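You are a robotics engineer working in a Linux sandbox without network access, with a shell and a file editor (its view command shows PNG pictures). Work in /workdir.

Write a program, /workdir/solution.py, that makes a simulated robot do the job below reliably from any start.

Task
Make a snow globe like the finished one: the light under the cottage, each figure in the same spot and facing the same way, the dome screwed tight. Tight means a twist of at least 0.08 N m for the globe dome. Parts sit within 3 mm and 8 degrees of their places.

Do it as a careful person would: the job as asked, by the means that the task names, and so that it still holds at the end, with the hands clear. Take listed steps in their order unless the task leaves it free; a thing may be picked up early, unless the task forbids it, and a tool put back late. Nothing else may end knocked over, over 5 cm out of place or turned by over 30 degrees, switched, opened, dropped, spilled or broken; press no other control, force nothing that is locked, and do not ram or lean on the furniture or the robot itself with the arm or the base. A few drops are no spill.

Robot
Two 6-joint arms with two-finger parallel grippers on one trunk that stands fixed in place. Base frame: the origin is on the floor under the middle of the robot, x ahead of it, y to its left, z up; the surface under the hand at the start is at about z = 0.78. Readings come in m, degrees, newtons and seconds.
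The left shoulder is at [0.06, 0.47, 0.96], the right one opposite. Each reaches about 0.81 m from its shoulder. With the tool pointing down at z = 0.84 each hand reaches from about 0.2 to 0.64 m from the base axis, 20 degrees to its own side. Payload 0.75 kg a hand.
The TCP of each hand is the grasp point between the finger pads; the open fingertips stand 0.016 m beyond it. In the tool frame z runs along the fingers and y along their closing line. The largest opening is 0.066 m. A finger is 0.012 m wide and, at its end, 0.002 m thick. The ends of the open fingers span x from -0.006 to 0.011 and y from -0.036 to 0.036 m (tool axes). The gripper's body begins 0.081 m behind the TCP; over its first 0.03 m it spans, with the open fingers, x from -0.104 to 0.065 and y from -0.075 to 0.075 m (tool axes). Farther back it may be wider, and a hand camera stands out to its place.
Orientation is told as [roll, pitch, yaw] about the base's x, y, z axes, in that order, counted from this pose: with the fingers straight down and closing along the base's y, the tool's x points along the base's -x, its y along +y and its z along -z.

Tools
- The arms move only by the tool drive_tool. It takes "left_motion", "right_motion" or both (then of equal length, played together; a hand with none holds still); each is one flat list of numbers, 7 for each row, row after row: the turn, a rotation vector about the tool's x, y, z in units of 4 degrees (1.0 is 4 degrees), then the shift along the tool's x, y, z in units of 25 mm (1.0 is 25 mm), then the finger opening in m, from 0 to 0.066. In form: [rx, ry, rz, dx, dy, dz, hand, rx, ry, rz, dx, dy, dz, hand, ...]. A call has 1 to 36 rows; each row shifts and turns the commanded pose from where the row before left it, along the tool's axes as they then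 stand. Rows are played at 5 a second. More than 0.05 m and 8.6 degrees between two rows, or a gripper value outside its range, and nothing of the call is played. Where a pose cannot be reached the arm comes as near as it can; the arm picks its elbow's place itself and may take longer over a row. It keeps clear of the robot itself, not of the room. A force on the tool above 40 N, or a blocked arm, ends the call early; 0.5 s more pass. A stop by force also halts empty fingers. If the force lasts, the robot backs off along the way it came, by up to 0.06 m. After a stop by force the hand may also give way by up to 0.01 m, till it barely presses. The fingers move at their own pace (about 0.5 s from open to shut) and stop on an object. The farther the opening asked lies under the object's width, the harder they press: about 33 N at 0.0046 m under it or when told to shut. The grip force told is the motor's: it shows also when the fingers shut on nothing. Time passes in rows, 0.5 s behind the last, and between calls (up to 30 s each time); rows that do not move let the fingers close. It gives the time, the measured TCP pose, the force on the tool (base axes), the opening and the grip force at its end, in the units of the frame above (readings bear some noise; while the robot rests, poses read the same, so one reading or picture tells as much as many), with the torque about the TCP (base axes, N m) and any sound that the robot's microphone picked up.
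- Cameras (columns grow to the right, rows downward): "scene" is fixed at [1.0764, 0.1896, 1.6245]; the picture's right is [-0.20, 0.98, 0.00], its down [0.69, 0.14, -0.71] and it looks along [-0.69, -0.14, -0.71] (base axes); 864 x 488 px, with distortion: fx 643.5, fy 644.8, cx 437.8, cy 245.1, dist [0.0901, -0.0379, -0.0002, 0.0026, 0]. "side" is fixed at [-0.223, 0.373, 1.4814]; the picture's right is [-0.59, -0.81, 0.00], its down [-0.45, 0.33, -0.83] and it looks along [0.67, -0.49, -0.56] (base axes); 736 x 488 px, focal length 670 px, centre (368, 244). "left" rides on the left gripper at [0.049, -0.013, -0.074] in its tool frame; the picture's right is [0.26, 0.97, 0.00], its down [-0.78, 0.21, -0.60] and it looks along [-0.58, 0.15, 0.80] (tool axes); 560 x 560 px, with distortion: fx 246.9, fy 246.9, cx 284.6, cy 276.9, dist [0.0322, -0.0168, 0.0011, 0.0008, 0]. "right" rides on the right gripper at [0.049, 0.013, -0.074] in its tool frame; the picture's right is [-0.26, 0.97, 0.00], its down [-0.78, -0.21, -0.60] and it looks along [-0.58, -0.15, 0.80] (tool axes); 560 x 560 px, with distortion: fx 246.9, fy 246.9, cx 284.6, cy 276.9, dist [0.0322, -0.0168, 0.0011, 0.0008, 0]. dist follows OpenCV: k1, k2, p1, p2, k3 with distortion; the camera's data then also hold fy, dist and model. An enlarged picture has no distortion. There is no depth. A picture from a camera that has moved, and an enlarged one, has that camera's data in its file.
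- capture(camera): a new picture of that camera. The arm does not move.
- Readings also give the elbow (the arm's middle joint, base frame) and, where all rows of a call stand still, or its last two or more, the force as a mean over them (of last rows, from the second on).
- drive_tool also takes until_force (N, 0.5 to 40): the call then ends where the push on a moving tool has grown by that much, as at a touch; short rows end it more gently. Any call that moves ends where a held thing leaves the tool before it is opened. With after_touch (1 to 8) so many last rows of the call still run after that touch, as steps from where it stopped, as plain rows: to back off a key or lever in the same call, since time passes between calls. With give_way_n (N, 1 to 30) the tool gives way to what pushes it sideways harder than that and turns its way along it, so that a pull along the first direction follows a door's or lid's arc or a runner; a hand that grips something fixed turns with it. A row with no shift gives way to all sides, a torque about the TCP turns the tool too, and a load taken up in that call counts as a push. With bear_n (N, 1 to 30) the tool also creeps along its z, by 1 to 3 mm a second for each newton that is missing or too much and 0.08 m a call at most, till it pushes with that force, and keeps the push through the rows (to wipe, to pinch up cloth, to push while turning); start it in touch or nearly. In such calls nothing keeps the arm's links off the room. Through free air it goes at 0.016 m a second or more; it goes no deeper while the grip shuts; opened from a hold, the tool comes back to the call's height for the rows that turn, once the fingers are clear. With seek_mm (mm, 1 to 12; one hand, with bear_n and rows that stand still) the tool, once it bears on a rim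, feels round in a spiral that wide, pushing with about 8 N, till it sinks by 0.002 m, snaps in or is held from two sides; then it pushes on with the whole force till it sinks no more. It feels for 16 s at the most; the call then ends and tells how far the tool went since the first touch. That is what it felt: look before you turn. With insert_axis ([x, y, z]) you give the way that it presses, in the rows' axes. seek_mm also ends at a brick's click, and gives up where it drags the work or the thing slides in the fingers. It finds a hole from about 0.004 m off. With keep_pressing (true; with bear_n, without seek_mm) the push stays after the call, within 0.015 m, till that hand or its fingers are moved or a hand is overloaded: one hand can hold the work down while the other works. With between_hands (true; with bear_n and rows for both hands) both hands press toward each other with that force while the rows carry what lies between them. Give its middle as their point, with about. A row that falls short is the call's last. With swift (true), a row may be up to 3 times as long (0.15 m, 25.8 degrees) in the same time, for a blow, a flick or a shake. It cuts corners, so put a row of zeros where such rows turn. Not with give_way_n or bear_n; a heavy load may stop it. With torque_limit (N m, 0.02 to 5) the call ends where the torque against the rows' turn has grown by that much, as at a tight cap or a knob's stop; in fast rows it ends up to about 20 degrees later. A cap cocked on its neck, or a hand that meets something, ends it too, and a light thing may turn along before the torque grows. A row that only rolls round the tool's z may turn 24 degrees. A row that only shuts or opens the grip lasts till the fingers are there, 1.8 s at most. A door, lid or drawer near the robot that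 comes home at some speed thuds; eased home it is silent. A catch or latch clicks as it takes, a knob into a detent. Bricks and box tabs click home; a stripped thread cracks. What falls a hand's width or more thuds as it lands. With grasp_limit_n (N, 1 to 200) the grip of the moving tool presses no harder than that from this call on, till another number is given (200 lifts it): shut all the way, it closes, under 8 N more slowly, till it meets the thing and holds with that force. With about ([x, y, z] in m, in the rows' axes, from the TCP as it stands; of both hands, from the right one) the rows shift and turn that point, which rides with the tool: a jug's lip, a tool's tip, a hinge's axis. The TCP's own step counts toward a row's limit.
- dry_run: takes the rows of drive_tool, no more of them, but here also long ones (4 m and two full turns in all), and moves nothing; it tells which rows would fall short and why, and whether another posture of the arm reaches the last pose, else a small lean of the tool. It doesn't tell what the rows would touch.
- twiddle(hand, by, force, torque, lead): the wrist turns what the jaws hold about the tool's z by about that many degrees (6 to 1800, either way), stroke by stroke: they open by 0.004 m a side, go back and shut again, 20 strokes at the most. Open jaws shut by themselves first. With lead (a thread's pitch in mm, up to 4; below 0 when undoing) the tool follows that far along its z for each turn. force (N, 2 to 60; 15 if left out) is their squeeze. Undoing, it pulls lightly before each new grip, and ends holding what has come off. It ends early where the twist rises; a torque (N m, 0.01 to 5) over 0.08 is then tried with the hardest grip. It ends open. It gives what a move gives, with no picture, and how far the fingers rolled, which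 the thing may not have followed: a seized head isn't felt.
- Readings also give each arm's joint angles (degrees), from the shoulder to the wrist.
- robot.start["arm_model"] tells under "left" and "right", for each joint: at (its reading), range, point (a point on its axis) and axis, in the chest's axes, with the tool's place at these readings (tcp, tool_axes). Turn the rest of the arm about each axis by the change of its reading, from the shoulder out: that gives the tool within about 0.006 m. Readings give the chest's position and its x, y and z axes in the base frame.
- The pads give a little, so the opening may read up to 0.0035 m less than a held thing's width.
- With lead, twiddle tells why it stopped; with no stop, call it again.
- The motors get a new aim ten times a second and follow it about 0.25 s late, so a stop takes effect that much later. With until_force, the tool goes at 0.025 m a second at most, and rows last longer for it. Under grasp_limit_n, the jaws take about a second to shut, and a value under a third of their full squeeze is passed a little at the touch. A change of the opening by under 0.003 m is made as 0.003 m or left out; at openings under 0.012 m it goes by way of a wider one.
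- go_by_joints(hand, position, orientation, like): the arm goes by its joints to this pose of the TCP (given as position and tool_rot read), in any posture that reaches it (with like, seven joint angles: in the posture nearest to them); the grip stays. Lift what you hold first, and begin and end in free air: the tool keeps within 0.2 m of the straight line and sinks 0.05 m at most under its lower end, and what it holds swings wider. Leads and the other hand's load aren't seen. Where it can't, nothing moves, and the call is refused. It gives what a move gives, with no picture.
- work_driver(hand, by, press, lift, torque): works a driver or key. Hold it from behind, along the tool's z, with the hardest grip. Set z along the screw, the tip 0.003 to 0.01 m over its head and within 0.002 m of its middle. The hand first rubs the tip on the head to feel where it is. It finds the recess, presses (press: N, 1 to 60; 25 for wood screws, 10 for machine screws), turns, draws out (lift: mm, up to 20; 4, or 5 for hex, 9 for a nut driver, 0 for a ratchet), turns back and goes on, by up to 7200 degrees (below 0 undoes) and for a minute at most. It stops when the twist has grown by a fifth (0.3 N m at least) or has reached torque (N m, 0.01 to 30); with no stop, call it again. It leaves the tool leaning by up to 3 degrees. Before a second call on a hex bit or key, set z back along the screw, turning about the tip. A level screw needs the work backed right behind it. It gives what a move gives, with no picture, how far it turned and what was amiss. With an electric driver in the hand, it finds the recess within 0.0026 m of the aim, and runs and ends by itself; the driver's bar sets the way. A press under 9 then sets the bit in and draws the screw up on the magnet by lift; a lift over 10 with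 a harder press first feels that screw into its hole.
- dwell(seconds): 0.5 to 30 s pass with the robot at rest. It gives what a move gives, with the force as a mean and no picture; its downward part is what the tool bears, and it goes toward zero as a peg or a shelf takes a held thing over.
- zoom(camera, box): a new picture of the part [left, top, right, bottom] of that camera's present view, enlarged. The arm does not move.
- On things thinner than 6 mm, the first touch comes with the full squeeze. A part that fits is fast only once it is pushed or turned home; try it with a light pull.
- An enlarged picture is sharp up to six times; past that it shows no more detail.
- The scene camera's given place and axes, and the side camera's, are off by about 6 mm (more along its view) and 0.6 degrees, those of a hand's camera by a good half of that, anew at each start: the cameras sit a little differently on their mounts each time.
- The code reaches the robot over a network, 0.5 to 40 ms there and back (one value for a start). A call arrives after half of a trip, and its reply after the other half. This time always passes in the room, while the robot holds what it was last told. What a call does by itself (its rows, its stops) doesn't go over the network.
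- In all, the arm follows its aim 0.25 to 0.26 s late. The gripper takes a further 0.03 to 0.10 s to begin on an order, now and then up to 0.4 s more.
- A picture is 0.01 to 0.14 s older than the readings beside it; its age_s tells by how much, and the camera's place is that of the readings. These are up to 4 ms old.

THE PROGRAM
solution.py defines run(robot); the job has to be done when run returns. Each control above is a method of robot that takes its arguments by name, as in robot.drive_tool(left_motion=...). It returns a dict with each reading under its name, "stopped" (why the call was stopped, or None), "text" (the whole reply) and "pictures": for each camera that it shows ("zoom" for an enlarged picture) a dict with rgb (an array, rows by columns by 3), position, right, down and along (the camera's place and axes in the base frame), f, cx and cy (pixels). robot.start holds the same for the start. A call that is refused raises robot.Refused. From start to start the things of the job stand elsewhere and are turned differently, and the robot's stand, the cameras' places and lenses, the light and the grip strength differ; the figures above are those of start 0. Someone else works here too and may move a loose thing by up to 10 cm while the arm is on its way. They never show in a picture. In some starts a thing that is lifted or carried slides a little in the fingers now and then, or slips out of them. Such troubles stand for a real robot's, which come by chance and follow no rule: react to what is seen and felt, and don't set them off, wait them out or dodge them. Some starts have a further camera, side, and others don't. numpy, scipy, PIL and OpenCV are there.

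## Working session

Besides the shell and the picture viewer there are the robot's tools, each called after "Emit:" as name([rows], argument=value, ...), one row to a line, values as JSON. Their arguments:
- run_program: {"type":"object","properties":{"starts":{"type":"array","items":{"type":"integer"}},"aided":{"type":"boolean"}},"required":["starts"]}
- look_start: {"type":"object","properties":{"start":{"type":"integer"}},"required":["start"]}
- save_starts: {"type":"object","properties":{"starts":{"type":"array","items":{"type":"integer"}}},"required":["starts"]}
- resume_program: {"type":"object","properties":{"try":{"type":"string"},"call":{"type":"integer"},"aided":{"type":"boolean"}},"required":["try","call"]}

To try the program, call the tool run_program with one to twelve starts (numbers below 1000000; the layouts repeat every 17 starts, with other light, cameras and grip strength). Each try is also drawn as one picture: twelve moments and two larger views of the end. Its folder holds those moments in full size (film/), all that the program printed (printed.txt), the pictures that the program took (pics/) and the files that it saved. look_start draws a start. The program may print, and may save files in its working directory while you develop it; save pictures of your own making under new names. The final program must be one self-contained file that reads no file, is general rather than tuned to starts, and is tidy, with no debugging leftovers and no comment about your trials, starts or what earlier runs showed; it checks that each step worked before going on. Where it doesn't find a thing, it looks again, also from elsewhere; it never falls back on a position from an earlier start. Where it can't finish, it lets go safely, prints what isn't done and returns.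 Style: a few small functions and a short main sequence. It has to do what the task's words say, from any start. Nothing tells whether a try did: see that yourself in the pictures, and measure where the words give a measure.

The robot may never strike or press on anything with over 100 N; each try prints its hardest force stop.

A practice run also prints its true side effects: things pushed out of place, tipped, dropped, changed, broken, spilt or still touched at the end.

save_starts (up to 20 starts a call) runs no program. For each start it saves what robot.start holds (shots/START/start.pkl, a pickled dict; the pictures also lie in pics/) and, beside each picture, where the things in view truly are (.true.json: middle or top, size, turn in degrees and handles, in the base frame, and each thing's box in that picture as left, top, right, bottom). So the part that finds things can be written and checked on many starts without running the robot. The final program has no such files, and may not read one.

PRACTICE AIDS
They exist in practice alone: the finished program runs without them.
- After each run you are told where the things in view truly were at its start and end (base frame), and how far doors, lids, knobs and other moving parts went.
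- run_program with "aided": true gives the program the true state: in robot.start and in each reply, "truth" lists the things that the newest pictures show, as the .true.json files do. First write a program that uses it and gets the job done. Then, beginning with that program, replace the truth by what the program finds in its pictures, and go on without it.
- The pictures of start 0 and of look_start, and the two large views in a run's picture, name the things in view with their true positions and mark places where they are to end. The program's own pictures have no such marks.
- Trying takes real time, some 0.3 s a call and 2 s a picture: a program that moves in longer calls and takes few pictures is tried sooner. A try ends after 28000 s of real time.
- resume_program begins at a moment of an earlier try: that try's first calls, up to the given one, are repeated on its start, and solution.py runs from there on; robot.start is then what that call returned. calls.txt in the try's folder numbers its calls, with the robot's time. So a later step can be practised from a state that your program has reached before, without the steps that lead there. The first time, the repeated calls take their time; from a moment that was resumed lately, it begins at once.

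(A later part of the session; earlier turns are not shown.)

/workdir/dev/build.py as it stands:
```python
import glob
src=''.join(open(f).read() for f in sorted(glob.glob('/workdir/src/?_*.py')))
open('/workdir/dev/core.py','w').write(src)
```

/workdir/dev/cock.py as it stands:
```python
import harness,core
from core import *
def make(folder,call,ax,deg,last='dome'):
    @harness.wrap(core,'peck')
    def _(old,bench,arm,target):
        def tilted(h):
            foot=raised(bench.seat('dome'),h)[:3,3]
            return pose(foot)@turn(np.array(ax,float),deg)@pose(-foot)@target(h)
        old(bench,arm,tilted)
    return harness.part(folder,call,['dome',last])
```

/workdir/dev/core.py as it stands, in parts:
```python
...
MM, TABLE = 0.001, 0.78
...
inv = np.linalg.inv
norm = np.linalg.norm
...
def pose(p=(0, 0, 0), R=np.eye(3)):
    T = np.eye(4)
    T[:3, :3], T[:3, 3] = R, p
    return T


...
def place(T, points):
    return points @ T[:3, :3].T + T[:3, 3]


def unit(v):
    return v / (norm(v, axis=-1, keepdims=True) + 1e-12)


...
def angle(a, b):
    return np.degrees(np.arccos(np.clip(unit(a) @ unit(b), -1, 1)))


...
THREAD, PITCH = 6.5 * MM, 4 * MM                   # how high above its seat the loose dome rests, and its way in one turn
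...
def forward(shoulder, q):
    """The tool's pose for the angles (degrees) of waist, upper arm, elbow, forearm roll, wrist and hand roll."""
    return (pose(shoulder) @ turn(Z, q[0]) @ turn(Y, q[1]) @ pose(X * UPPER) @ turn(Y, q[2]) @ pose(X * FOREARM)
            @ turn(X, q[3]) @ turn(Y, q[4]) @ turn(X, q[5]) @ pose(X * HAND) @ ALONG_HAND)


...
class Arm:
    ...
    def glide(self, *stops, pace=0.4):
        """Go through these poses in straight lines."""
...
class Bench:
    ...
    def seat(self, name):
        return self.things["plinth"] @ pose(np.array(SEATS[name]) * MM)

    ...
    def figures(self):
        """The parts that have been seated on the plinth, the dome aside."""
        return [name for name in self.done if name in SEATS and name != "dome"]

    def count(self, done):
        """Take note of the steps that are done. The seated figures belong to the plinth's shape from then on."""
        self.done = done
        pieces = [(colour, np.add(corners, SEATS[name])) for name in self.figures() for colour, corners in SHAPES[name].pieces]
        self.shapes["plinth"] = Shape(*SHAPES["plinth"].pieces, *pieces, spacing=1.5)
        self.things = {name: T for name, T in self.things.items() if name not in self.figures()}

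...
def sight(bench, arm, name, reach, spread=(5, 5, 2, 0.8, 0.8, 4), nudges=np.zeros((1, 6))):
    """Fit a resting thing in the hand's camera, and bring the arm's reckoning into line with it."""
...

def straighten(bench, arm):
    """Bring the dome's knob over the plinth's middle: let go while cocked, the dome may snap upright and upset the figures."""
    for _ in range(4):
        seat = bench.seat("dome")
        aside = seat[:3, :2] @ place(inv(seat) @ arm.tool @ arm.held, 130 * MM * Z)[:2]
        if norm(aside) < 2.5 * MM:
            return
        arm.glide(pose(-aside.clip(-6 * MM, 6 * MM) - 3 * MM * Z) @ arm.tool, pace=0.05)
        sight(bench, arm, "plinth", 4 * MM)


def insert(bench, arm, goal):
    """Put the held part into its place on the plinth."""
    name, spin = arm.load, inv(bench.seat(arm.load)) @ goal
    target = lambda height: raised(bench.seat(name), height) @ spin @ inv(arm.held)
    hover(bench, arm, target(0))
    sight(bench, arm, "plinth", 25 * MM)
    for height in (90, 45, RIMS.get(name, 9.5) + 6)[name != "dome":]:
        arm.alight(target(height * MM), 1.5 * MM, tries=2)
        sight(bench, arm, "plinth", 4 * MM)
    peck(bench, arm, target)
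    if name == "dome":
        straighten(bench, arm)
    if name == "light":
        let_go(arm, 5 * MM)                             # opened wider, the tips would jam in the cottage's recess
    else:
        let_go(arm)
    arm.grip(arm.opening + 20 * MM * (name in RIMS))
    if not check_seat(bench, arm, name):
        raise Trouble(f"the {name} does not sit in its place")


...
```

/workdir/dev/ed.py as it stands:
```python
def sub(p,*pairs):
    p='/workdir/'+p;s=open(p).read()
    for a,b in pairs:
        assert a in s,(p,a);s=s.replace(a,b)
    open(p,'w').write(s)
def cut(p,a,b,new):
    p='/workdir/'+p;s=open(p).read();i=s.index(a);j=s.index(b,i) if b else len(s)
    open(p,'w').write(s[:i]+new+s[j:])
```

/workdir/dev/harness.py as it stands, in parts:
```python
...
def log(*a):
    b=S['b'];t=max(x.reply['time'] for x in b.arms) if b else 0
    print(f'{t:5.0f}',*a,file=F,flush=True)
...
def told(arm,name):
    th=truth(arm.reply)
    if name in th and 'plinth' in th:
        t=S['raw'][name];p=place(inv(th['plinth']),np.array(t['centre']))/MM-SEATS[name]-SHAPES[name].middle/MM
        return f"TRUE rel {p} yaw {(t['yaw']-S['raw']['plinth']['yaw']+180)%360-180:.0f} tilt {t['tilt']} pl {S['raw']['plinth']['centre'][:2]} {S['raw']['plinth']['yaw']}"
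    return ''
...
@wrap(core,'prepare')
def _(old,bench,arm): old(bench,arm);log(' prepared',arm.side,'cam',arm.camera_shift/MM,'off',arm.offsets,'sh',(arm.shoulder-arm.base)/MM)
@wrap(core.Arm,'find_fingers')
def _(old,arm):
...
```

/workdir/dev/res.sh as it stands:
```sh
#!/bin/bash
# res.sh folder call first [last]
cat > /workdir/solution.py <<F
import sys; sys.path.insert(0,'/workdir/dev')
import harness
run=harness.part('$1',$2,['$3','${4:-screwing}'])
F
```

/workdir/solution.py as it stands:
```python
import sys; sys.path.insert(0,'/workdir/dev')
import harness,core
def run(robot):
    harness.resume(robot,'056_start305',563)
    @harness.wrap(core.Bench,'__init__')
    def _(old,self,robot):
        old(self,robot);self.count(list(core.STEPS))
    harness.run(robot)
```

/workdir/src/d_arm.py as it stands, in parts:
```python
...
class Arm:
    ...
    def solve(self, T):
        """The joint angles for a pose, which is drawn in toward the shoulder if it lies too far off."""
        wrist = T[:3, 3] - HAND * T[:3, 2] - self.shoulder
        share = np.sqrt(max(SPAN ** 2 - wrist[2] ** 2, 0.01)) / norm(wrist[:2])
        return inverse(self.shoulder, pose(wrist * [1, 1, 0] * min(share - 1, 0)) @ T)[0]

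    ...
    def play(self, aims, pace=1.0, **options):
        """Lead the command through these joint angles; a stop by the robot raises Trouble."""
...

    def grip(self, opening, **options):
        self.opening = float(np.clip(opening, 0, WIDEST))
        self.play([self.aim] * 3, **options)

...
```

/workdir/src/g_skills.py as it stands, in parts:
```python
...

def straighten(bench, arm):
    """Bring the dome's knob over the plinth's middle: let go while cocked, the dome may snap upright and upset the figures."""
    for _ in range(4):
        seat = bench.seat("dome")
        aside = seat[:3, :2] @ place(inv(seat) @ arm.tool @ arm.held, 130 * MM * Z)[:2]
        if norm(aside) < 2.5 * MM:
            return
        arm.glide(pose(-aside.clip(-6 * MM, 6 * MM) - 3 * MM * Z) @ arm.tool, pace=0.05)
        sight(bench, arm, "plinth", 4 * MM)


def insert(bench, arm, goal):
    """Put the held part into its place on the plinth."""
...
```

```bash
cd /workdir; d=$(ls -d runs/* | tail -1); sed 's/  */ /g; s/ miss.*//' $d/log.txt | cut -c1-260; ls $d/*.jpg
```

```text
 948 CP 563 survey
 948 SURVEY v1 dom 42 0.376,-0.075,1
 948 v2 CHECK 0.18 cot8 dee9 sma8 lan60 tal5 MISSED {'small fir', 'deer', 'cottage', 'tall fir'} 3s
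 948 PRINT Not done: cottage, deer, small fir, tall fir
 948 FINAL cot BAD [-1.8 15.7 4.5] yaw 5 tilt 49 tal ok sma ok dee ok lan ok dom BAD [0.0 0.0 6.5] yaw -100 tilt 0 plinth [0.339, -0.053] 109.0
 948 END
runs/066_start305/v001_finddome.jpg
runs/066_start305/v002_astray.jpg
```

```bash
cd /workdir; sed -i "s/old(self,robot);self.count(list(core.STEPS))/old(self,robot);self.count(list(core.STEPS));self.things['plinth']=core.pose([0.34,-0.06,0.78])/" solution.py
```

```text
(no output)
```

Emit:
resume_program(try="056_start305", call=563, aided=true)

```text
start 305: the program ran to its end; ended at 953 s after 11 calls; force stops 0; side effects: none; picture: runs/067_start305/film.png
truly, at the start (base frame, m): globe plinth middle [0.337, -0.065, 0.798], turned 102.0 degrees; button light middle [0.409, 0.109, 0.792], turned -25.0 degrees; toy cottage middle [0.276, 0.155, 0.795], turned -171.0 degrees; tall fir middle [0.5, 0.066, 0.818], turned -114.0 degrees; small fir middle [0.263, 0.264, 0.807], turned 59.0 degrees; toy deer middle [0.325, 0.202, 0.81], turned -90.0 degrees; toy lantern middle [0.395, 0.258, 0.819], turned -90.0 degrees; globe dome middle [0.351, -0.227, 0.85], turned -96.0 degrees; figure board middle [0.36, 0.203, 0.788], turned -90.0 degrees; fox card middle [0.579, 0.377, 0.781], turned -48.0 degrees; frosted paper sprig middle [0.604, 0.401, 0.78], turned 45.0 degrees; paper hat cutout middle [0.576, 0.478, 0.781], turned 101.0 degrees; paper deer cutout middle [0.627, 0.382, 0.781], turned 23.0 degrees; paper leaf middle [0.636, 0.385, 0.78], turned 85.0 degrees; paper baubles cutout middle [0.627, 0.457, 0.782], turned -131.0 degrees; plywood sledge shape middle [0.611, 0.492, 0.783], turned 70.0 degrees
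truly, at the end (base frame, m): globe plinth middle [0.339, -0.053, 0.798], turned 109.0 degrees; button light middle [0.321, -0.063, 0.818], turned -114.0 degrees; toy cottage middle [0.304, -0.067, 0.837], turned 114.0 degrees; tall fir middle [0.343, -0.089, 0.844], turned -82.0 degrees; small fir middle [0.32, -0.022, 0.833], turned -176.0 degrees; toy deer middle [0.37, -0.056, 0.83], turned 110.0 degrees; toy lantern middle [0.36, -0.022, 0.839], turned -86.0 degrees; globe dome middle [0.339, -0.053, 0.882], turned 9.0 degrees; finished snow globe middle [0.344, -0.396, 0.863], turned -105.0 degrees; paper hat cutout middle [0.576, 0.478, 0.781], turned 101.0 degrees; foam tape roll middle [0.599, 0.559, 0.785], turned -90.0 degrees; plywood sledge shape middle [0.611, 0.492, 0.783], turned 70.0 degrees; paper poinsettia middle [0.614, 0.495, 0.78], turned 63.0 degrees; fox card middle [0.579, 0.377, 0.781], turned -48.0 degrees; paper baubles cutout middle [0.627, 0.457, 0.782], turned -131.0 degrees; frosted paper sprig middle [0.604, 0.401, 0.78], turned 45.0 degrees
Not done: cottage
```

```bash
cd /workdir; d=$(ls -d runs/* | tail -1); sed 's/  */ /g; s/ miss.*//' $d/log.txt | cut -c1-260; cp $d/v002_astray.jpg dev/m2.jpg
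```

```text
 948 CP 563 survey
 948 SURVEY v1 dom 58 0.356,-0.057,32
 948 v2 CHECK 0.38 cot4 dee36 sma60 lan57 tal41 MISSED {'cottage'} 4s
 948 PRINT Not done: cottage
 948 FINAL lig BAD [-3.6 -1.7 1.0] yaw 137 tilt 42 cot BAD [-1.8 15.7 4.5] yaw 5 tilt 49 tal ok sma ok dee ok lan ok dom BAD [0.0 0.0 6.5] yaw -100 tilt 0 plinth [0.339, -0.053] 109.0
 948 END
```

View /workdir/dev/m2.jpg

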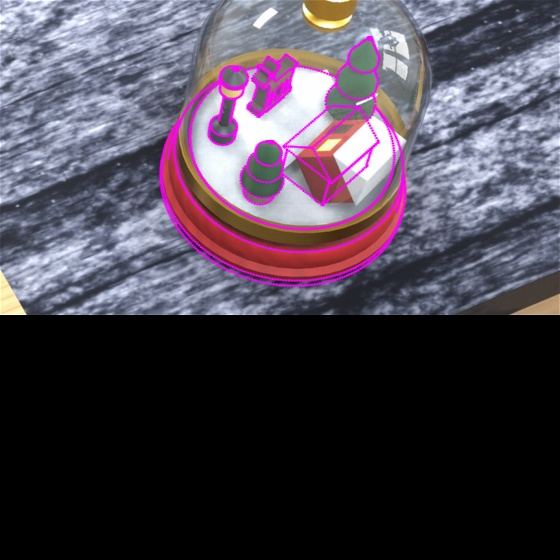

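```bash
cd /workdir; python3 dev/build.py; cp dev/core.py dev/sol_068.py; cp dev/full.py solution.py; cat solution.py
```

```text
import sys
sys.path.insert(0,'/workdir/dev')
import harness
run=harness.run
```

Emit:
run_program(starts=[305,308,309,310], aided=true)

```text
start 305: the program ran to its end; ended at 1145 s after 691 calls; force stops 0; side effects: none; picture: runs/068_start305/film.png
truly, at the start (base frame, m): globe plinth middle [0.337, -0.065, 0.798], turned 102.0 degrees; button light middle [0.409, 0.109, 0.792], turned -25.0 degrees; toy cottage middle [0.276, 0.155, 0.795], turned -171.0 degrees; tall fir middle [0.5, 0.066, 0.818], turned -114.0 degrees; small fir middle [0.263, 0.264, 0.807], turned 59.0 degrees; toy deer middle [0.325, 0.202, 0.81], turned -90.0 degrees; toy lantern middle [0.395, 0.258, 0.819], turned -90.0 degrees; globe dome middle [0.351, -0.227, 0.85], turned -96.0 degrees; figure board middle [0.36, 0.203, 0.788], turned -90.0 degrees; fox card middle [0.579, 0.377, 0.781], turned -48.0 degrees; frosted paper sprig middle [0.604, 0.401, 0.78], turned 45.0 degrees; paper hat cutout middle [0.576, 0.478, 0.781], turned 101.0 degrees; paper deer cutout middle [0.627, 0.382, 0.781], turned 23.0 degrees; paper leaf middle [0.636, 0.385, 0.78], turned 85.0 degrees; paper baubles cutout middle [0.627, 0.457, 0.782], turned -131.0 degrees; plywood sledge shape middle [0.611, 0.492, 0.783], turned 70.0 degrees
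truly, at the end (base frame, m): globe plinth middle [0.341, -0.065, 0.798], turned 95.0 degrees; button light middle [0.319, -0.068, 0.817], turned 170.0 degrees; toy cottage middle [0.319, -0.067, 0.832], turned 95.0 degrees; tall fir middle [0.337, -0.102, 0.844], turned -100.0 degrees; small fir middle [0.33, -0.03, 0.833], turned 140.0 degrees; toy deer middle [0.371, -0.076, 0.83], turned 95.0 degrees; toy lantern middle [0.369, -0.041, 0.839], turned -102.0 degrees; globe dome middle [0.341, -0.065, 0.876], turned -40.0 degrees; finished snow globe middle [0.344, -0.396, 0.863], turned -105.0 degrees; paper hat cutout middle [0.576, 0.478, 0.781], turned 101.0 degrees; foam tape roll middle [0.599, 0.559, 0.785], turned -90.0 degrees; plywood sledge shape middle [0.611, 0.492, 0.783], turned 70.0 degrees; paper poinsettia middle [0.614, 0.495, 0.78], turned 63.0 degrees; fox card middle [0.579, 0.377, 0.781], turned -48.0 degrees; paper baubles cutout middle [0.627, 0.457, 0.782], turned -131.0 degrees; frosted paper sprig middle [0.604, 0.401, 0.78], turned 45.0 degrees
Trying again: the cottage faces the other way
Trying again: the right arm was stopped: out of reach
Trying again: the right arm was stopped: stopped in row 6 (right hand): the held thing left the tool; the commanded pose is now the measured one
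The snow globe is finished.

start 308: the program ran to its end; ended at 801 s after 457 calls; force stops 0; side effects: none; picture: runs/068_start308/film.png
truly, at the start (base frame, m): globe plinth middle [0.489, -0.247, 0.798], turned -112.0 degrees; button light middle [0.468, 0.052, 0.792], turned -102.0 degrees; toy cottage middle [0.355, 0.048, 0.8], turned 28.0 degrees; tall fir middle [0.364, -0.167, 0.818], turned -7.0 degrees; small fir middle [0.39, -0.402, 0.807], turned 33.0 degrees; toy deer middle [0.415, -0.051, 0.81], turned -90.0 degrees; toy lantern middle [0.485, 0.005, 0.819], turned -90.0 degrees; globe dome middle [0.511, -0.416, 0.85], turned -90.0 degrees; figure board middle [0.45, -0.05, 0.788], turned -90.0 degrees; finished snow globe middle [0.454, -0.564, 0.863], turned -91.0 degrees; soft dusting brush middle [0.624, -0.51, 0.785], turned -87.0 degrees; flat paintbrush middle [0.659, -0.5, 0.785], turned -82.0 degrees
truly, at the end (base frame, m): globe plinth middle [0.492, -0.241, 0.798], turned -115.0 degrees; button light middle [0.511, -0.25, 0.817], turned -131.0 degrees; toy cottage middle [0.511, -0.25, 0.832], turned -115.0 degrees; tall fir middle [0.514, -0.212, 0.844], turned 54.0 degrees; small fir middle [0.483, -0.277, 0.833], turned 89.0 degrees; toy deer middle [0.472, -0.217, 0.83], turned -115.0 degrees; toy lantern middle [0.455, -0.248, 0.839], turned -130.0 degrees; globe dome middle [0.492, -0.241, 0.876], turned 41.0 degrees; finished snow globe middle [0.454, -0.564, 0.863], turned -91.0 degrees; soft dusting brush middle [0.624, -0.51, 0.785], turned -87.0 degrees; flat paintbrush middle [0.659, -0.5, 0.785], turned -82.0 degrees
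The snow globe is finished.

start 309: the program ran to its end; ended at 870 s after 529 calls; force stops 0; side effects: none; picture: runs/068_start309/film.png
truly, at the start (base frame, m): globe plinth middle [0.365, -0.176, 0.798], turned 180.0 degrees; button light middle [0.481, -0.04, 0.792], turned 101.0 degrees; toy cottage middle [0.472, 0.112, 0.8], turned -68.0 degrees; tall fir middle [0.409, 0.251, 0.818], turned -139.0 degrees; small fir middle [0.461, -0.266, 0.807], turned -163.0 degrees; toy deer middle [0.312, 0.027, 0.81], turned -88.0 degrees; toy lantern middle [0.38, 0.085, 0.819], turned -88.0 degrees; globe dome middle [0.345, -0.337, 0.85], turned -13.0 degrees; figure board middle [0.347, 0.029, 0.788], turned -88.0 degrees; clear wrapper middle [0.587, -0.028, 0.785], its own corners [[0.553, -0.024, 0.78], [0.561, -0.048, 0.78], [0.62, -0.025, 0.78], [0.615, -0.011, 0.781]], 72% lying open; fine paintbrush middle [0.65, -0.05, 0.783], turned 23.0 degrees; paste spatula middle [0.676, -0.106, 0.787], turned -147.0 degrees; Christmas frame middle [0.707, 0.122, 0.794], turned -86.0 degrees; finished snow globe middle [0.327, -0.503, 0.863], turned -85.0 degrees; paper deer cutout middle [0.627, 0.282, 0.781], turned 23.0 degrees
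truly, at the end (base frame, m): globe plinth middle [0.369, -0.173, 0.798], turned 177.0 degrees; button light middle [0.368, -0.194, 0.817], turned 12.0 degrees; toy cottage middle [0.368, -0.195, 0.832], turned 177.0 degrees; tall fir middle [0.404, -0.182, 0.844], turned -62.0 degrees; small fir middle [0.333, -0.179, 0.833], turned -78.0 degrees; toy deer middle [0.383, -0.146, 0.83], turned 176.0 degrees; toy lantern middle [0.348, -0.142, 0.839], turned 167.0 degrees; globe dome middle [0.369, -0.173, 0.876], turned -70.0 degrees; finished snow globe middle [0.327, -0.503, 0.863], turned -85.0 degrees; soft dusting brush middle [0.524, -0.41, 0.785], turned -87.0 degrees; flat paintbrush middle [0.559, -0.4, 0.785], turned -82.0 degrees; greeting card middle [0.58, 0.63, 0.78], turned -84.0 degrees; paper poinsettia middle [0.631, 0.411, 0.781], turned -15.0 degrees; paper baubles cutout middle [0.627, 0.357, 0.782], turned -131.0 degrees; sponge middle [0.67, -0.52, 0.796]
The snow globe is finished.

start 310: the program ran to its end; ended at 738 s after 409 calls; force stops 0; side effects: none; picture: runs/068_start310/film.png
truly, at the start (base frame, m): globe plinth middle [0.38, -0.177, 0.798], turned -93.0 degrees; button light middle [0.461, -0.064, 0.792], turned 61.0 degrees; toy cottage middle [0.368, 0.146, 0.8], turned -46.0 degrees; tall fir middle [0.502, -0.263, 0.818], turned -57.0 degrees; small fir middle [0.513, -0.187, 0.807], turned 140.0 degrees; toy deer middle [0.332, 0.012, 0.81], turned -89.0 degrees; toy lantern middle [0.401, 0.069, 0.819], turned -89.0 degrees; globe dome middle [0.334, -0.36, 0.85], turned 131.0 degrees; figure board middle [0.367, 0.013, 0.788], turned -89.0 degrees; fox card middle [0.579, 0.227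, 0.781], turned -48.0 degrees; clear wrapper middle [0.587, -0.078, 0.785], its own corners [[0.553, -0.074, 0.78], [0.561, -0.099, 0.78], [0.62, -0.075, 0.78], [0.615, -0.061, 0.781]], 72% lying open; frosted paper sprig middle [0.604, 0.251, 0.78], turned 45.0 degrees; paste spatula middle [0.676, -0.156, 0.787], turned -147.0 degrees; paper deer cutout middle [0.627, 0.232, 0.781], turned 23.0 degrees; small sorting dish middle [0.625, -0.34, 0.793], turned -90.0 degrees; paper hat cutout middle [0.576, 0.328, 0.781], turned 101.0 degrees
truly, at the end (base frame, m): globe plinth middle [0.381, -0.178, 0.798], turned -94.0 degrees; button light middle [0.402, -0.18, 0.817], turned 42.0 degrees; toy cottage middle [0.403, -0.18, 0.832], turned -94.0 degrees; tall fir middle [0.391, -0.142, 0.844], turned 117.0 degrees; small fir middle [0.387, -0.214, 0.833], turned 159.0 degrees; toy deer middle [0.354, -0.162, 0.83], turned -94.0 degrees; toy lantern middle [0.35, -0.197, 0.839], turned -124.0 degrees; globe dome middle [0.381, -0.178, 0.876], turned 92.0 degrees; finished snow globe middle [0.395, -0.548, 0.863], turned -75.0 degrees; soft dusting brush middle [0.524, -0.46, 0.785], turned -87.0 degrees; flat paintbrush middle [0.559, -0.45, 0.785], turned -82.0 degrees; greeting card middle [0.58, 0.58, 0.78], turned -84.0 degrees; foam tape roll middle [0.599, 0.409, 0.785], turned -90.0 degrees; paper hat cutout middle [0.576, 0.328, 0.781], turned 101.0 degrees; sponge middle [0.67, -0.57, 0.796]
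The snow globe is finished.
```

```bash
cd /workdir; cat > dev/brief.sh <<'F'
#!/bin/bash
# per run: lowest check shares, straightening, troubles, final
cd /workdir; n=${1:-$(ls runs | tail -1 | cut -d_ -f1)}
for d in runs/${n}_*; do echo "#### $d"; sed 's/  */ /g' $d/log.txt | awk '
/CHECK/{m=99; for(i=5;i<NF;i++){v=$i; gsub(/[a-z]/,"",v); if(v+0<m && v!=""){m=v+0;w=$i}}; c=c" "w; if($0~/MISSED/) print; next}
/ == /{p=p" "$3}
/STRAIGHT/{s=s" "$3" t"$(NF-($3=="to"?6:4))}
/PRINT|FINAL|Error|MISS|twists height/{print substr($0,1,170)}
END{print " checks"c; print " straight"s}'; done
F
chmod +x dev/brief.sh; dev/brief.sh
```

```text
#### runs/068_start305
 146 PRINT Trying again: the cottage faces the other way
 362 PRINT Trying again: the right arm was stopped: out of reach
 879 PRINT Trying again: the right arm was stopped: stopped in row 6 (right hand): the held thing left the tool; the commanded pose is now the measured one
 1134 twists height 2.3
 1141 PRINT The snow globe is finished.
 1141 FINAL lig ok cot ok tal ok sma ok dee ok lan ok dom ok plinth [0.341, -0.065] 95.0
 checks lig79 lig79 lig79 lig79 lig79 lig79 lig79 lig79 cot66 cot61 cot59 cot57 dee69 dee68 dee68 tal34
 straight from t0 to t0
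#### runs/068_start308
 109 SURVEY v16 lig MISS44 | lig 67 0.449,-0.001,16
 141 SURVEY v20 lig MISS44 | lig 66 0.448,-0.001,16
 790 twists height -0.3
 797 PRINT The snow globe is finished.
 797 FINAL lig ok cot ok tal ok sma ok dee ok lan ok dom ok plinth [0.492, -0.241] -115.0
 checks lig79 cot69 cot69 sma73 sma75 cot74 sma36
 straight from t1 to t1
#### runs/068_start309
 858 twists height 0.8
 866 PRINT The snow globe is finished.
 866 FINAL lig ok cot ok tal ok sma ok dee ok lan ok dom ok plinth [0.369, -0.173] 177.0
 checks lig83 lig83 lig83 cot89 dee84 sma77 sma76 sma76 sma75 sma36
 straight from t1 to t1
#### runs/068_start310
 727 twists height 0.3
 734 PRINT The snow globe is finished.
 734 FINAL lig ok cot ok tal ok sma ok dee ok lan ok dom ok plinth [0.381, -0.178] -94.0
 checks lig84 cot66 cot68 dee79 dee78 dee73 sma51
 straight from t3 to t2
```

```bash
cd /workdir; sed 's/  */ /g; s/ miss.*//' runs/068_start310/log.txt | grep -B4 -A8 "STRAIGHT from" | cut -c1-170; sed 's/  */ /g' runs/068_start305/log.txt | tail -22 | cut -c1-190
```

```text
 522 v78 plinth 0.45 shift [-0.2 0.4] held 0.54 moved 0.2,0.2 rel [ 0.2 -1.0 43.6] tilt [-0.5 0.3] Fz 5.2
 531 v79 plinth 0.46 shift [-0.0 -0.1] held 0.48 moved 0.2,0.0 rel [ 0.3 -2.0 16.7] tilt [-0.3 0.4] Fz 5.1
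 549 v80 plinth 0.41 shift [-0.1 0.3] held 0.44 moved 3.4,1.6 rel [ 0.0 -0.3 8.3] tilt [-2.0 1.7] Fz 11.5
 555 v81 plinth 0.46 shift [-0.2 -0.2] held 0.45 moved 0.6,0.5 rel [ 0.2 -0.1 8.6] tilt [-2.4 1.9] Fz 10.9
 555 STRAIGHT from TRUE rel [-3.2 2.8 8.5] yaw 7 tilt 3 pl [0.38, -0.178] -93.0
 563 v82 plinth 0.46 shift [-0.2 -0.4] held 0.47 moved 1.6,0.7 rel [ 1.7 -1.8 8.7] tilt [-1.8 1.8] Fz 0.1
 569 v83 plinth 0.45 shift [0.3 0.1] held 0.44 moved 0.4,0.3 rel [ 1.6 -1.6 10.9] tilt [-1.6 1.5] Fz 0.7
 576 v84 plinth 0.46 shift [-0.4 0.1] held 0.44 moved 1.7,0.7 rel [ 1.6 -1.9 12.8] tilt [-1.3 1.3] Fz 0.3
 576 STRAIGHT to TRUE rel [-0.1 1.0 11.5] yaw 7 tilt 2 pl [0.38, -0.178] -93.0 pltilt 0
 584 before letting go TRUE rel [-0.1 1.0 11.5] yaw 7 tilt 2 pl [0.38, -0.178] -93.0
 584 after TRUE rel [0.0 0.0 6.5] yaw 7 tilt 0 pl [0.38, -0.178] -93.0
 586 v85 plinth 0.46 shift [0.3 0.6] [ 0.0 0.0 0.2 -0.1 0.1 0.1]
 590 v86 SEAT dome 0.51 [ 0.1 -0.2 7.3] tilt 0.2 yaw -0.7
 992 v141 SEAT dome 0.53 [0.3 0.2 6.8] tilt 0.3 yaw -0.1
 992 CP 599 survey
 997 CP 601 screw
 1005 v142 dome 0.41 shift [-0.0 -0.8] [ 0.0 0.0 1.3 -0.8 0.6 -7.3]
 1007 v143 dome 0.36 shift [ 0.0 -0.1] [ 0.0 0.0 0.6 -0.1 0.1 -0.6]
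 1015 gap 25.0 F 27.0 miss [-0.6 1.1 0.3] trim [-0.0 -0.8 4.9]
 1044 twists 8 6 9 7 3 7 2 5 8 7 8 2 7 2 3 3 5 7 5 1 6 2 7 4 7 False Fz 17.9 dome 0.878 pl 100.0 [0.338, -0.061]
 1058 v144 dome 0.40 shift [0.8 1.1] [ 0.0 0.0 -3.4 0.1 0.0 2.8]
 1061 v145 dome 0.39 shift [-0.2 -0.0] [ 0.0 0.0 -0.3 -0.0 -0.0 -1.8]
 1065 gap 25.0 F 26.6 miss [ 0.4 -1.0 0.2] trim [0.1 0.1 4.6]
 1091 twists 6 -1 8 1 4 0 1 5 2 3 2 7 4 5 2 4 5 6 11 19 3 46 True Fz 21.1 dome 0.876 pl 99.0 [0.338, -0.062]
 1104 v146 dome 0.46 shift [0.1 1.0] [ 0.0 0.0 -2.7 0.0 -0.2 -9.2]
 1113 v147 dome 0.45 shift [ 0.2 -0.2] [ 0.0 0.0 0.2 -0.0 0.0 -0.6]
 1121 gap 25.0 F 27.3 miss [ 1.5 -1.1 -1.4] trim [-1.9 1.1 6.4]
 1125 twists 28 41 True Fz 16.8 dome 0.876 pl 95.0 [0.341, -0.065]
 1129 v148 dome 0.44 shift [-3.2 2.9] [ 0.0 0.0 -0.3 -0.0 -0.2 -7.6]
 1134 twists height 2.3
 1134 CP 687 survey
 1141 v149 CHECK 0.49 cot73 dee35 sma62 lan52 tal34 3s
 1141 PRINT The snow globe is finished.
 1141 FINAL lig ok cot ok tal ok sma ok dee ok lan ok dom ok plinth [0.341, -0.065] 95.0
 1141 END
```

```bash
cd /workdir/dev; cat > /tmp/e.py <<'F'
from ed import *
cut('src/g_skills.py','def straighten(','def insert(','''def straighten(bench, arm, target):
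    """Stand the dome upright on the neck: let go while cocked, it may snap upright and upset the figures."""
    for _ in range(3):
        if angle((arm.tool @ arm.held)[:3, 2], bench.seat("dome")[:3, 2]) < 1.3:
            return
        arm.glide(target(THREAD - 5 * MM), pace=0.05)
        sight(bench, arm, "plinth", 4 * MM)


''')
sub('src/g_skills.py',('        straighten(bench, arm)\n','        straighten(bench, arm, target)\n'))
F
PYTHONPATH=. python3 /tmp/e.py; sed -i "s/^def _(old,bench,arm):\n    log(' STRAIGHT//" harness.py; python3 - <<'F'
s=open('harness.py').read()
s=s.replace("def _(old,bench,arm):\n    log(' STRAIGHT from',told(arm,'dome'));old(bench,arm)","def _(old,bench,arm,*a):\n    log(' STRAIGHT from',told(arm,'dome'));old(bench,arm,*a)")
open('harness.py','w').write(s)
F
cd ..; python3 dev/build.py; grep -A12 "^def straighten" dev/core.py; grep "CP\|== dome" runs/068_start310/log.txt | tail -5; c=$(grep "CP\|== dome" runs/068_start310/log.txt | grep -B1 "== dome" | head -1 | awk '{print $3}'); dev/res.sh 068_start310 $c dome dome; cat solution.py
```

```text
def straighten(bench, arm, target):
    """Stand the dome upright on the neck: let go while cocked, it may snap upright and upset the figures."""
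    for _ in range(3):
        if angle((arm.tool @ arm.held)[:3, 2], bench.seat("dome")[:3, 2]) < 1.3:
            return
        arm.glide(target(THREAD - 5 * MM), pace=0.05)
        sight(bench, arm, "plinth", 4 * MM)


def insert(bench, arm, goal):
    """Put the held part into its place on the plinth."""
    name, spin = arm.load, inv(bench.seat(arm.load)) @ goal
    target = lambda height: raised(bench.seat(name), height) @ spin @ inv(arm.held)
  468 CP 265 survey
  474 == dome right lean [10.0 10.0] w 0.0262 from [0.343, -0.355, 0.78] to seat 0.4s
  590 CP 319 survey
  594 CP 321 screw
  727 CP 405 survey
import sys; sys.path.insert(0,'/workdir/dev')
import harness
run=harness.part('068_start310',265,['dome','dome'])
```

Emit:
resume_program(try="068_start310", call=265, aided=true)

```text
start 310: the program ran to its end; ended at 592 s after 56 calls; force stops 0; side effects: none; picture: runs/069_start310/film.png
truly, at the start (base frame, m): globe plinth middle [0.38, -0.177, 0.798], turned -93.0 degrees; button light middle [0.461, -0.064, 0.792], turned 61.0 degrees; toy cottage middle [0.368, 0.146, 0.8], turned -46.0 degrees; tall fir middle [0.502, -0.263, 0.818], turned -57.0 degrees; small fir middle [0.513, -0.187, 0.807], turned 140.0 degrees; toy deer middle [0.332, 0.012, 0.81], turned -89.0 degrees; toy lantern middle [0.401, 0.069, 0.819], turned -89.0 degrees; globe dome middle [0.334, -0.36, 0.85], turned 131.0 degrees; figure board middle [0.367, 0.013, 0.788], turned -89.0 degrees; fox card middle [0.579, 0.227, 0.781], turned -48.0 degrees; clear wrapper middle [0.587, -0.078, 0.785], its own corners [[0.553, -0.074, 0.78], [0.561, -0.099, 0.78], [0.62, -0.075, 0.78], [0.615, -0.061, 0.781]], 72% lying open; frosted paper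 sprig middle [0.604, 0.251, 0.78], turned 45.0 degrees; paste spatula middle [0.676, -0.156, 0.787], turned -147.0 degrees; paper deer cutout middle [0.627, 0.232, 0.781], turned 23.0 degrees; small sorting dish middle [0.625, -0.34, 0.793], turned -90.0 degrees; paper hat cutout middle [0.576, 0.328, 0.781], turned 101.0 degrees
truly, at the end (base frame, m): globe plinth middle [0.381, -0.177, 0.798], turned -94.0 degrees; button light middle [0.402, -0.178, 0.817], turned 42.0 degrees; toy cottage middle [0.403, -0.178, 0.832], turned -93.0 degrees; tall fir middle [0.392, -0.141, 0.844], turned 120.0 degrees; small fir middle [0.387, -0.213, 0.833], turned 157.0 degrees; toy deer middle [0.354, -0.162, 0.83], turned -93.0 degrees; toy lantern middle [0.35, -0.196, 0.839], turned -110.0 degrees; globe dome middle [0.381, -0.177, 0.882], turned -90.0 degrees; finished snow globe middle [0.395, -0.548, 0.863], turned -75.0 degrees; soft dusting brush middle [0.524, -0.46, 0.785], turned -87.0 degrees; flat paintbrush middle [0.559, -0.45, 0.785], turned -82.0 degrees; greeting card middle [0.58, 0.58, 0.78], turned -84.0 degrees; foam tape roll middle [0.599, 0.409, 0.785], turned -90.0 degrees; paper hat cutout middle [0.576, 0.328, 0.781], turned 101.0 degrees; sponge middle [0.67, -0.57, 0.796]
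The snow globe is finished.
```

```bash
cd /workdir; d=$(ls -d runs/* | tail -1); sed 's/  */ /g; s/ miss.*//' $d/log.txt | grep -B3 -A10 "STRAIGHT from" | cut -c1-150
```

```text
 532 v7 plinth 0.44 shift [0.4 0.0] held 0.48 moved 0.2,0.1 rel [ 2.8 1.8 18.1] tilt [-0.6 0.3] Fz 4.2
 549 v8 plinth 0.46 shift [-0.4 -0.1] held 0.44 moved 1.6,0.8 rel [ 0.2 -0.2 7.9] tilt [-1.6 1.0] Fz 15.9
 555 v9 plinth 0.47 shift [-0.1 -0.3] held 0.46 moved 0.1,0.1 rel [ 0.3 -0.2 8.0] tilt [-1.7 1.2] Fz 9.7
 555 STRAIGHT from TRUE rel [-3.1 1.8 7.5] yaw 8 tilt 3 pl [0.38, -0.178] -93.0
 563 v10 plinth 0.42 shift [0.2 0.5] held 0.46 moved 4.4,1.7 rel [ 0.2 -0.2 8.0] tilt [-1.3 1.0] Fz 3.3
 570 v11 plinth 0.40 shift [ 0.0 -0.0] held 0.41 moved 2.7,1.2 rel [-1.7 1.4 10.5] tilt [-0.6 0.7] Fz 4.3
 570 STRAIGHT to TRUE rel [-3.2 2.8 9.5] yaw 7 tilt 1 pl [0.38, -0.178] -93.0 pltilt 0
 578 before letting go TRUE rel [-3.2 2.8 9.5] yaw 7 tilt 1 pl [0.38, -0.178] -93.0
 578 after TRUE rel [0.0 0.0 6.5] yaw 4 tilt 0 pl [0.381, -0.177] -94.0
 580 v12 plinth 0.48 shift [-1.5 -0.8] [ 0.0 0.0 -0.4 -0.1 -0.1 -0.6]
 584 v13 SEAT dome 0.49 [ 0.1 -0.2 7.1] tilt 0.1 yaw 0.2
 584 CP 317 survey
 588 v14 CHECK 0.53 cot76 dee57 sma50 lan62 tal71 3s
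 588 PRINT The snow globe is finished.
```

```bash
cd /workdir/dev; cat > /tmp/e.py <<'F'
from ed import *
cut('src/g_skills.py','def straighten(','def insert(','''def straighten(bench, arm):
    """Bring the dome's knob over the plinth's middle: let go while cocked, the dome may snap upright and upset the figures."""
    for _ in range(4):
        seat = bench.seat("dome")
        aside = seat[:3, :2] @ place(inv(seat) @ arm.tool @ arm.held, 130 * MM * Z)[:2]
        if norm(aside) < 2.5 * MM:
            return
        arm.nudge(-unit(aside) * min(norm(aside), 4 * MM) - 0.5 * MM * Z)
        sight(bench, arm, "plinth", 4 * MM)


''')
sub('src/g_skills.py',('        straighten(bench, arm, target)\n','        straighten(bench, arm)\n'))
sub('src/d_arm.py',('''    def grip(self, opening''','''    def nudge(self, shift):
        """Shift the command a little, keeping up whatever push it has."""
        self.play([self.solve(pose(shift) @ forward(self.shoulder, self.aim))] * 2, pace=0.05)

    def grip(self, opening'''))
F
PYTHONPATH=. python3 /tmp/e.py; cd ..; python3 dev/build.py
```

```text
(no output)
```

Emit:
resume_program(try="068_start310", call=265, aided=true)

```text
start 310: the program ran to its end; ended at 567 s after 45 calls; force stops 0; side effects: none; picture: runs/070_start310/film.png
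truly, at the start (base frame, m): globe plinth middle [0.38, -0.177, 0.798], turned -93.0 degrees; button light middle [0.461, -0.064, 0.792], turned 61.0 degrees; toy cottage middle [0.368, 0.146, 0.8], turned -46.0 degrees; tall fir middle [0.502, -0.263, 0.818], turned -57.0 degrees; small fir middle [0.513, -0.187, 0.807], turned 140.0 degrees; toy deer middle [0.332, 0.012, 0.81], turned -89.0 degrees; toy lantern middle [0.401, 0.069, 0.819], turned -89.0 degrees; globe dome middle [0.334, -0.36, 0.85], turned 131.0 degrees; figure board middle [0.367, 0.013, 0.788], turned -89.0 degrees; fox card middle [0.579, 0.227, 0.781], turned -48.0 degrees; clear wrapper middle [0.587, -0.078, 0.785], its own corners [[0.553, -0.074, 0.78], [0.561, -0.099, 0.78], [0.62, -0.075, 0.78], [0.615, -0.061, 0.781]], 72% lying open; frosted paper sprig middle [0.604, 0.251, 0.78], turned 45.0 degrees; paste spatula middle [0.676, -0.156, 0.787], turned -147.0 degrees; paper deer cutout middle [0.627, 0.232, 0.781], turned 23.0 degrees; small sorting dish middle [0.625, -0.34, 0.793], turned -90.0 degrees; paper hat cutout middle [0.576, 0.328, 0.781], turned 101.0 degrees
truly, at the end (base frame, m): globe plinth middle [0.381, -0.177, 0.798], turned -92.0 degrees; toy cottage middle [0.402, -0.178, 0.832], turned -92.0 degrees; tall fir middle [0.39, -0.142, 0.844], turned 119.0 degrees; small fir middle [0.387, -0.214, 0.833], turned 157.0 degrees; toy deer middle [0.353, -0.163, 0.83], turned -92.0 degrees; toy lantern middle [0.35, -0.198, 0.839], turned -106.0 degrees; globe dome middle [0.381, -0.177, 0.882], turned -92.0 degrees; finished snow globe middle [0.395, -0.548, 0.863], turned -75.0 degrees; soft dusting brush middle [0.524, -0.46, 0.785], turned -87.0 degrees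; flat paintbrush middle [0.559, -0.45, 0.785], turned -82.0 degrees; greeting card middle [0.58, 0.58, 0.78], turned -84.0 degrees; foam tape roll middle [0.599, 0.409, 0.785], turned -90.0 degrees; paper hat cutout middle [0.576, 0.328, 0.781], turned 101.0 degrees; plywood sledge shape middle [0.611, 0.342, 0.783], turned 70.0 degrees; paper poinsettia middle [0.614, 0.345, 0.78], turned 63.0 degrees; sponge middle [0.67, -0.57, 0.796]
The snow globe is finished.
```

```bash
cd /workdir; d=$(ls -d runs/* | tail -1); sed 's/  */ /g; s/ miss.*//' $d/log.txt | grep -B2 -A9 "STRAIGHT from" | cut -c1-150; cat > solution.py <<'F'
import sys; sys.path.insert(0,'/workdir/dev')
import cock
run=cock.make('068_start310',265,[0,1,0],3.0)
F
```

```text
 539 v8 plinth 0.46 shift [-0.2 0.0] held 0.47 moved 0.8,0.3 rel [ 0.2 -0.2 6.6] tilt [-0.3 -0.1] Fz 16.4
 545 v9 plinth 0.48 shift [-0.5 -0.3] held 0.47 moved 0.4,0.2 rel [ 0.1 -0.3 6.7] tilt [ 0.0 -0.1] Fz 8.1
 545 STRAIGHT from TRUE rel [-1.0 1.0 8.5] yaw 0 tilt 1 pl [0.381, -0.177] -92.0
 545 STRAIGHT to TRUE rel [-1.0 1.0 8.5] yaw 0 tilt 1 pl [0.381, -0.177] -92.0 pltilt 1
 553 before letting go TRUE rel [-1.0 1.0 8.5] yaw 0 tilt 1 pl [0.381, -0.177] -92.0
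 553 after TRUE rel [-0.0 0.0 6.5] yaw 0 tilt 0 pl [0.381, -0.177] -92.0
 555 v10 plinth 0.44 shift [-0.2 -0.5] [ 0.0 0.0 -1.1 0.6 -1.1 0.1]
 559 v11 SEAT dome 0.50 [ 0.1 -0.2 7.3] tilt 0.3 yaw 0.1
 559 CP 306 survey
 563 v12 CHECK 0.53 cot76 dee54 sma50 lan60 tal74 3s
 563 PRINT The snow globe is finished.
 563 FINAL cot ok tal ok sma ok dee ok lan ok dom BAD [-0.0 0.0 6.5] yaw 0 tilt 0 plinth [0.381, -0.177] -92.0
```

Emit:
resume_program(try="068_start310", call=265, aided=true)

```text
start 310: the program ran to its end; ended at 623 s after 73 calls; force stops 0; side effects: none; picture: runs/071_start310/film.png
truly, at the start (base frame, m): globe plinth middle [0.38, -0.177, 0.798], turned -93.0 degrees; button light middle [0.461, -0.064, 0.792], turned 61.0 degrees; toy cottage middle [0.368, 0.146, 0.8], turned -46.0 degrees; tall fir middle [0.502, -0.263, 0.818], turned -57.0 degrees; small fir middle [0.513, -0.187, 0.807], turned 140.0 degrees; toy deer middle [0.332, 0.012, 0.81], turned -89.0 degrees; toy lantern middle [0.401, 0.069, 0.819], turned -89.0 degrees; globe dome middle [0.334, -0.36, 0.85], turned 131.0 degrees; figure board middle [0.367, 0.013, 0.788], turned -89.0 degrees; fox card middle [0.579, 0.227, 0.781], turned -48.0 degrees; clear wrapper middle [0.587, -0.078, 0.785], its own corners [[0.553, -0.074, 0.78], [0.561, -0.099, 0.78], [0.62, -0.075, 0.78], [0.615, -0.061, 0.781]], 72% lying open; frosted paper sprig middle [0.604, 0.251, 0.78], turned 45.0 degrees; paste spatula middle [0.676, -0.156, 0.787], turned -147.0 degrees; paper deer cutout middle [0.627, 0.232, 0.781], turned 23.0 degrees; small sorting dish middle [0.625, -0.34, 0.793], turned -90.0 degrees; paper hat cutout middle [0.576, 0.328, 0.781], turned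 101.0 degrees
truly, at the end (base frame, m): globe plinth middle [0.38, -0.178, 0.798], turned -93.0 degrees; toy cottage middle [0.402, -0.179, 0.832], turned -93.0 degrees; tall fir middle [0.39, -0.143, 0.844], turned 115.0 degrees; small fir middle [0.387, -0.214, 0.833], turned 162.0 degrees; toy deer middle [0.353, -0.164, 0.83], turned -93.0 degrees; toy lantern middle [0.35, -0.198, 0.839], turned -108.0 degrees; globe dome middle [0.38, -0.178, 0.882], turned -87.0 degrees; finished snow globe middle [0.395, -0.548, 0.863], turned -75.0 degrees; soft dusting brush middle [0.524, -0.46, 0.785], turned -87.0 degrees; flat paintbrush middle [0.559, -0.45, 0.785], turned -82.0 degrees; greeting card middle [0.58, 0.58, 0.78], turned -84.0 degrees; foam tape roll middle [0.599, 0.409, 0.785], turned -90.0 degrees; paper hat cutout middle [0.576, 0.328, 0.781], turned 101.0 degrees; plywood sledge shape middle [0.611, 0.342, 0.783], turned 70.0 degrees; paper poinsettia middle [0.614, 0.345, 0.78], turned 63.0 degrees; sponge middle [0.67, -0.57, 0.796]
The snow globe is finished.
```

```bash
cd /workdir; d=$(ls -d runs/* | tail -1); sed 's/  */ /g; s/ miss.*//' $d/log.txt | grep -B2 -A9 "STRAIGHT from" | cut -c1-150
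```

```text
 580 v11 plinth 0.43 shift [-0.3 0.3] held 0.44 moved 1.2,0.6 rel [-1.3 1.1 8.2] tilt [-0.7 2.3] Fz 15.2
 585 v12 plinth 0.43 shift [0.2 0.1] held 0.42 moved 0.8,0.3 rel [-1.4 1.4 8.4] tilt [-0.9 2.5] Fz 10.2
 585 STRAIGHT from TRUE rel [-2.3 5.9 8.5] yaw 7 tilt 3 pl [0.38, -0.178] -93.0
 590 v13 plinth 0.42 shift [-0.2 -0.6] held 0.40 moved 1.4,0.8 rel [-1.2 1.5 8.0] tilt [-1.3 2.2] Fz 15.5
 596 v14 plinth 0.42 shift [0.2 0.3] held 0.41 moved 1.6,0.5 rel [-0.9 1.4 8.2] tilt [-1.3 2.1] Fz 14.4
 601 v15 plinth 0.41 shift [0.1 0.2] held 0.52 moved 7.1,3.4 rel [ 0.2 -0.4 6.8] tilt [ 0.2 -0.4] Fz 13.3
 601 STRAIGHT to TRUE rel [-0.1 1.0 6.5] yaw 6 tilt 1 pl [0.38, -0.178] -93.0 pltilt 1
 610 before letting go TRUE rel [-0.1 1.0 6.5] yaw 6 tilt 1 pl [0.38, -0.178] -93.0
 610 after TRUE rel [0.0 0.0 6.5] yaw 6 tilt 0 pl [0.38, -0.178] -93.0
 611 v16 plinth 0.47 shift [-0.3 0.3] [ 0.0 0.0 -0.2 -0.1 -0.6 0.2]
 615 v17 SEAT dome 0.52 [ 0.2 -0.3 7.7] tilt 0.5 yaw -1.0
 615 CP 334 survey
```

```bash
cd /workdir; sed -i 's/\[0,1,0\],3.0/[1,0,0],-3.0/' solution.py
```

```text
(no output)
```

Emit:
resume_program(try="068_start310", call=265, aided=true)

```text
start 310: the program ran to its end; ended at 706 s after 126 calls; force stops 0; side effects: none; picture: runs/072_start310/film.png
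truly, at the start (base frame, m): globe plinth middle [0.38, -0.177, 0.798], turned -93.0 degrees; button light middle [0.461, -0.064, 0.792], turned 61.0 degrees; toy cottage middle [0.368, 0.146, 0.8], turned -46.0 degrees; tall fir middle [0.502, -0.263, 0.818], turned -57.0 degrees; small fir middle [0.513, -0.187, 0.807], turned 140.0 degrees; toy deer middle [0.332, 0.012, 0.81], turned -89.0 degrees; toy lantern middle [0.401, 0.069, 0.819], turned -89.0 degrees; globe dome middle [0.334, -0.36, 0.85], turned 131.0 degrees; figure board middle [0.367, 0.013, 0.788], turned -89.0 degrees; fox card middle [0.579, 0.227, 0.781], turned -48.0 degrees; clear wrapper middle [0.587, -0.078, 0.785], its own corners [[0.553, -0.074, 0.78], [0.561, -0.099, 0.78], [0.62, -0.075, 0.78], [0.615, -0.061, 0.781]], 72% lying open; frosted paper sprig middle [0.604, 0.251, 0.78], turned 45.0 degrees; paste spatula middle [0.676, -0.156, 0.787], turned -147.0 degrees; paper deer cutout middle [0.627, 0.232, 0.781], turned 23.0 degrees; small sorting dish middle [0.625, -0.34, 0.793], turned -90.0 degrees; paper hat cutout middle [0.576, 0.328, 0.781], turned 101.0 degrees
truly, at the end (base frame, m): globe plinth middle [0.383, -0.183, 0.798], turned -88.0 degrees; toy cottage middle [0.405, -0.182, 0.832], turned -88.0 degrees; tall fir middle [0.39, -0.146, 0.844], turned 126.0 degrees; small fir middle [0.393, -0.218, 0.833], turned 170.0 degrees; toy deer middle [0.355, -0.17, 0.83], turned -88.0 degrees; toy lantern middle [0.355, -0.205, 0.839], turned -103.0 degrees; globe dome middle [0.383, -0.183, 0.882], turned -176.0 degrees; finished snow globe middle [0.395, -0.548, 0.863], turned -75.0 degrees; soft dusting brush middle [0.524, -0.46, 0.785], turned -87.0 degrees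; flat paintbrush middle [0.559, -0.45, 0.785], turned -82.0 degrees; greeting card middle [0.58, 0.58, 0.78], turned -84.0 degrees; foam tape roll middle [0.599, 0.409, 0.785], turned -90.0 degrees; paper hat cutout middle [0.576, 0.328, 0.781], turned 101.0 degrees; plywood sledge shape middle [0.611, 0.342, 0.783], turned 70.0 degrees; paper poinsettia middle [0.614, 0.345, 0.78], turned 63.0 degrees; sponge middle [0.67, -0.57, 0.796]
Trying again: the right arm was stopped: stopped in row 1 (right hand): the held thing left the tool; the commanded pose is now the measured one
The snow globe is finished.
```

```bash
cd /workdir; d=$(ls -d runs/* | tail -1); sed 's/  */ /g; s/ miss.*//' $d/log.txt | grep -B2 -A9 "STRAIGHT from" | cut -c1-150; python3 dev/build.py; cp dev/core.py dev/sol_073.py; python3 - <<'F'
import ast,re
s=open('/workdir/dev/core.py').read();t=ast.parse(s)
names=[n.name for n in ast.walk(t) if isinstance(n,(ast.FunctionDef,ast.ClassDef))]
print('unused',[n for n in names if len(re.findall(r'\b'+n+r'\b',s))<2], 'longest line',max(map(len,s.split('\n'))),'lines',s.count('\n'))
F
head -30 dev/core.py
```

```text
 662 v23 plinth 0.45 shift [-0.1 -0.3] held 0.37 moved 4.7,2.3 rel [ 1.7 0.7 10.2] tilt [1.5 1.7] Fz 13.7
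 667 v24 plinth 0.43 shift [-0.1 0.0] held 0.36 moved 2.9,1.1 rel [0.3 0.4 8.9] tilt [-3.2 1.3] Fz 10.9
 667 STRAIGHT from TRUE rel [-4.1 3.9 8.5] yaw -83 tilt 4 pl [0.379, -0.18] -92.0
 672 v25 plinth 0.40 shift [-1.5 0.1] held 0.41 moved 2.5,0.7 rel [-0.1 -1.3 9.1] tilt [-2.1 1.0] Fz 7.8
 676 v26 plinth 0.43 shift [ 0.4 -0.2] held 0.36 moved 0.9,1.0 rel [-0.0 -0.9 8.6] tilt [-1.9 0.6] Fz 12.0
 681 v27 plinth 0.43 shift [-1.5 1.5] held 0.36 moved 3.5,1.6 rel [-0.3 -1.0 7.4] tilt [-0.1 -0.9] Fz 12.0
 685 v28 plinth 0.45 shift [-2.0 2.3] held 0.37 moved 0.4,0.4 rel [-0.6 -1.3 7.5] tilt [-0.1 -0.9] Fz 11.3
 685 STRAIGHT to TRUE rel [0.0 1.0 6.5] yaw -88 tilt 1 pl [0.384, -0.183] -88.0 pltilt 1
 693 before letting go TRUE rel [0.0 1.0 6.5] yaw -88 tilt 1 pl [0.384, -0.183] -88.0
 693 after TRUE rel [0.0 0.0 6.5] yaw -88 tilt 0 pl [0.383, -0.183] -88.0
 694 v29 plinth 0.44 shift [-0.2 -0.0] [ 0.0 0.0 -1.2 0.1 -1.0 0.3]
 698 v30 SEAT dome 0.48 [-0.5 -0.8 7.8] tilt 0.6 yaw 0.9
unused ['run'] longest line 131 lines 1417
import collections
import itertools
import operator

import cv2
import numpy as np
from scipy.spatial import ConvexHull
from scipy.spatial.transform import Rotation

MM, TABLE = 0.001, 0.78
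X, Y, Z = np.eye(3)
inv = np.linalg.inv
norm = np.linalg.norm
first = operator.itemgetter(0)


# ---------------------------------------------------------------- poses (4 x 4 matrices)

def pose(p=(0, 0, 0), R=np.eye(3)):
    T = np.eye(4)
    T[:3, :3], T[:3, 3] = R, p
    return T


def turn(axis, degrees):
    return pose(R=cv2.Rodrigues(np.radians(degrees) * np.asarray(axis, float))[0])


def raised(T, height):
    return pose(height * Z) @ T
```

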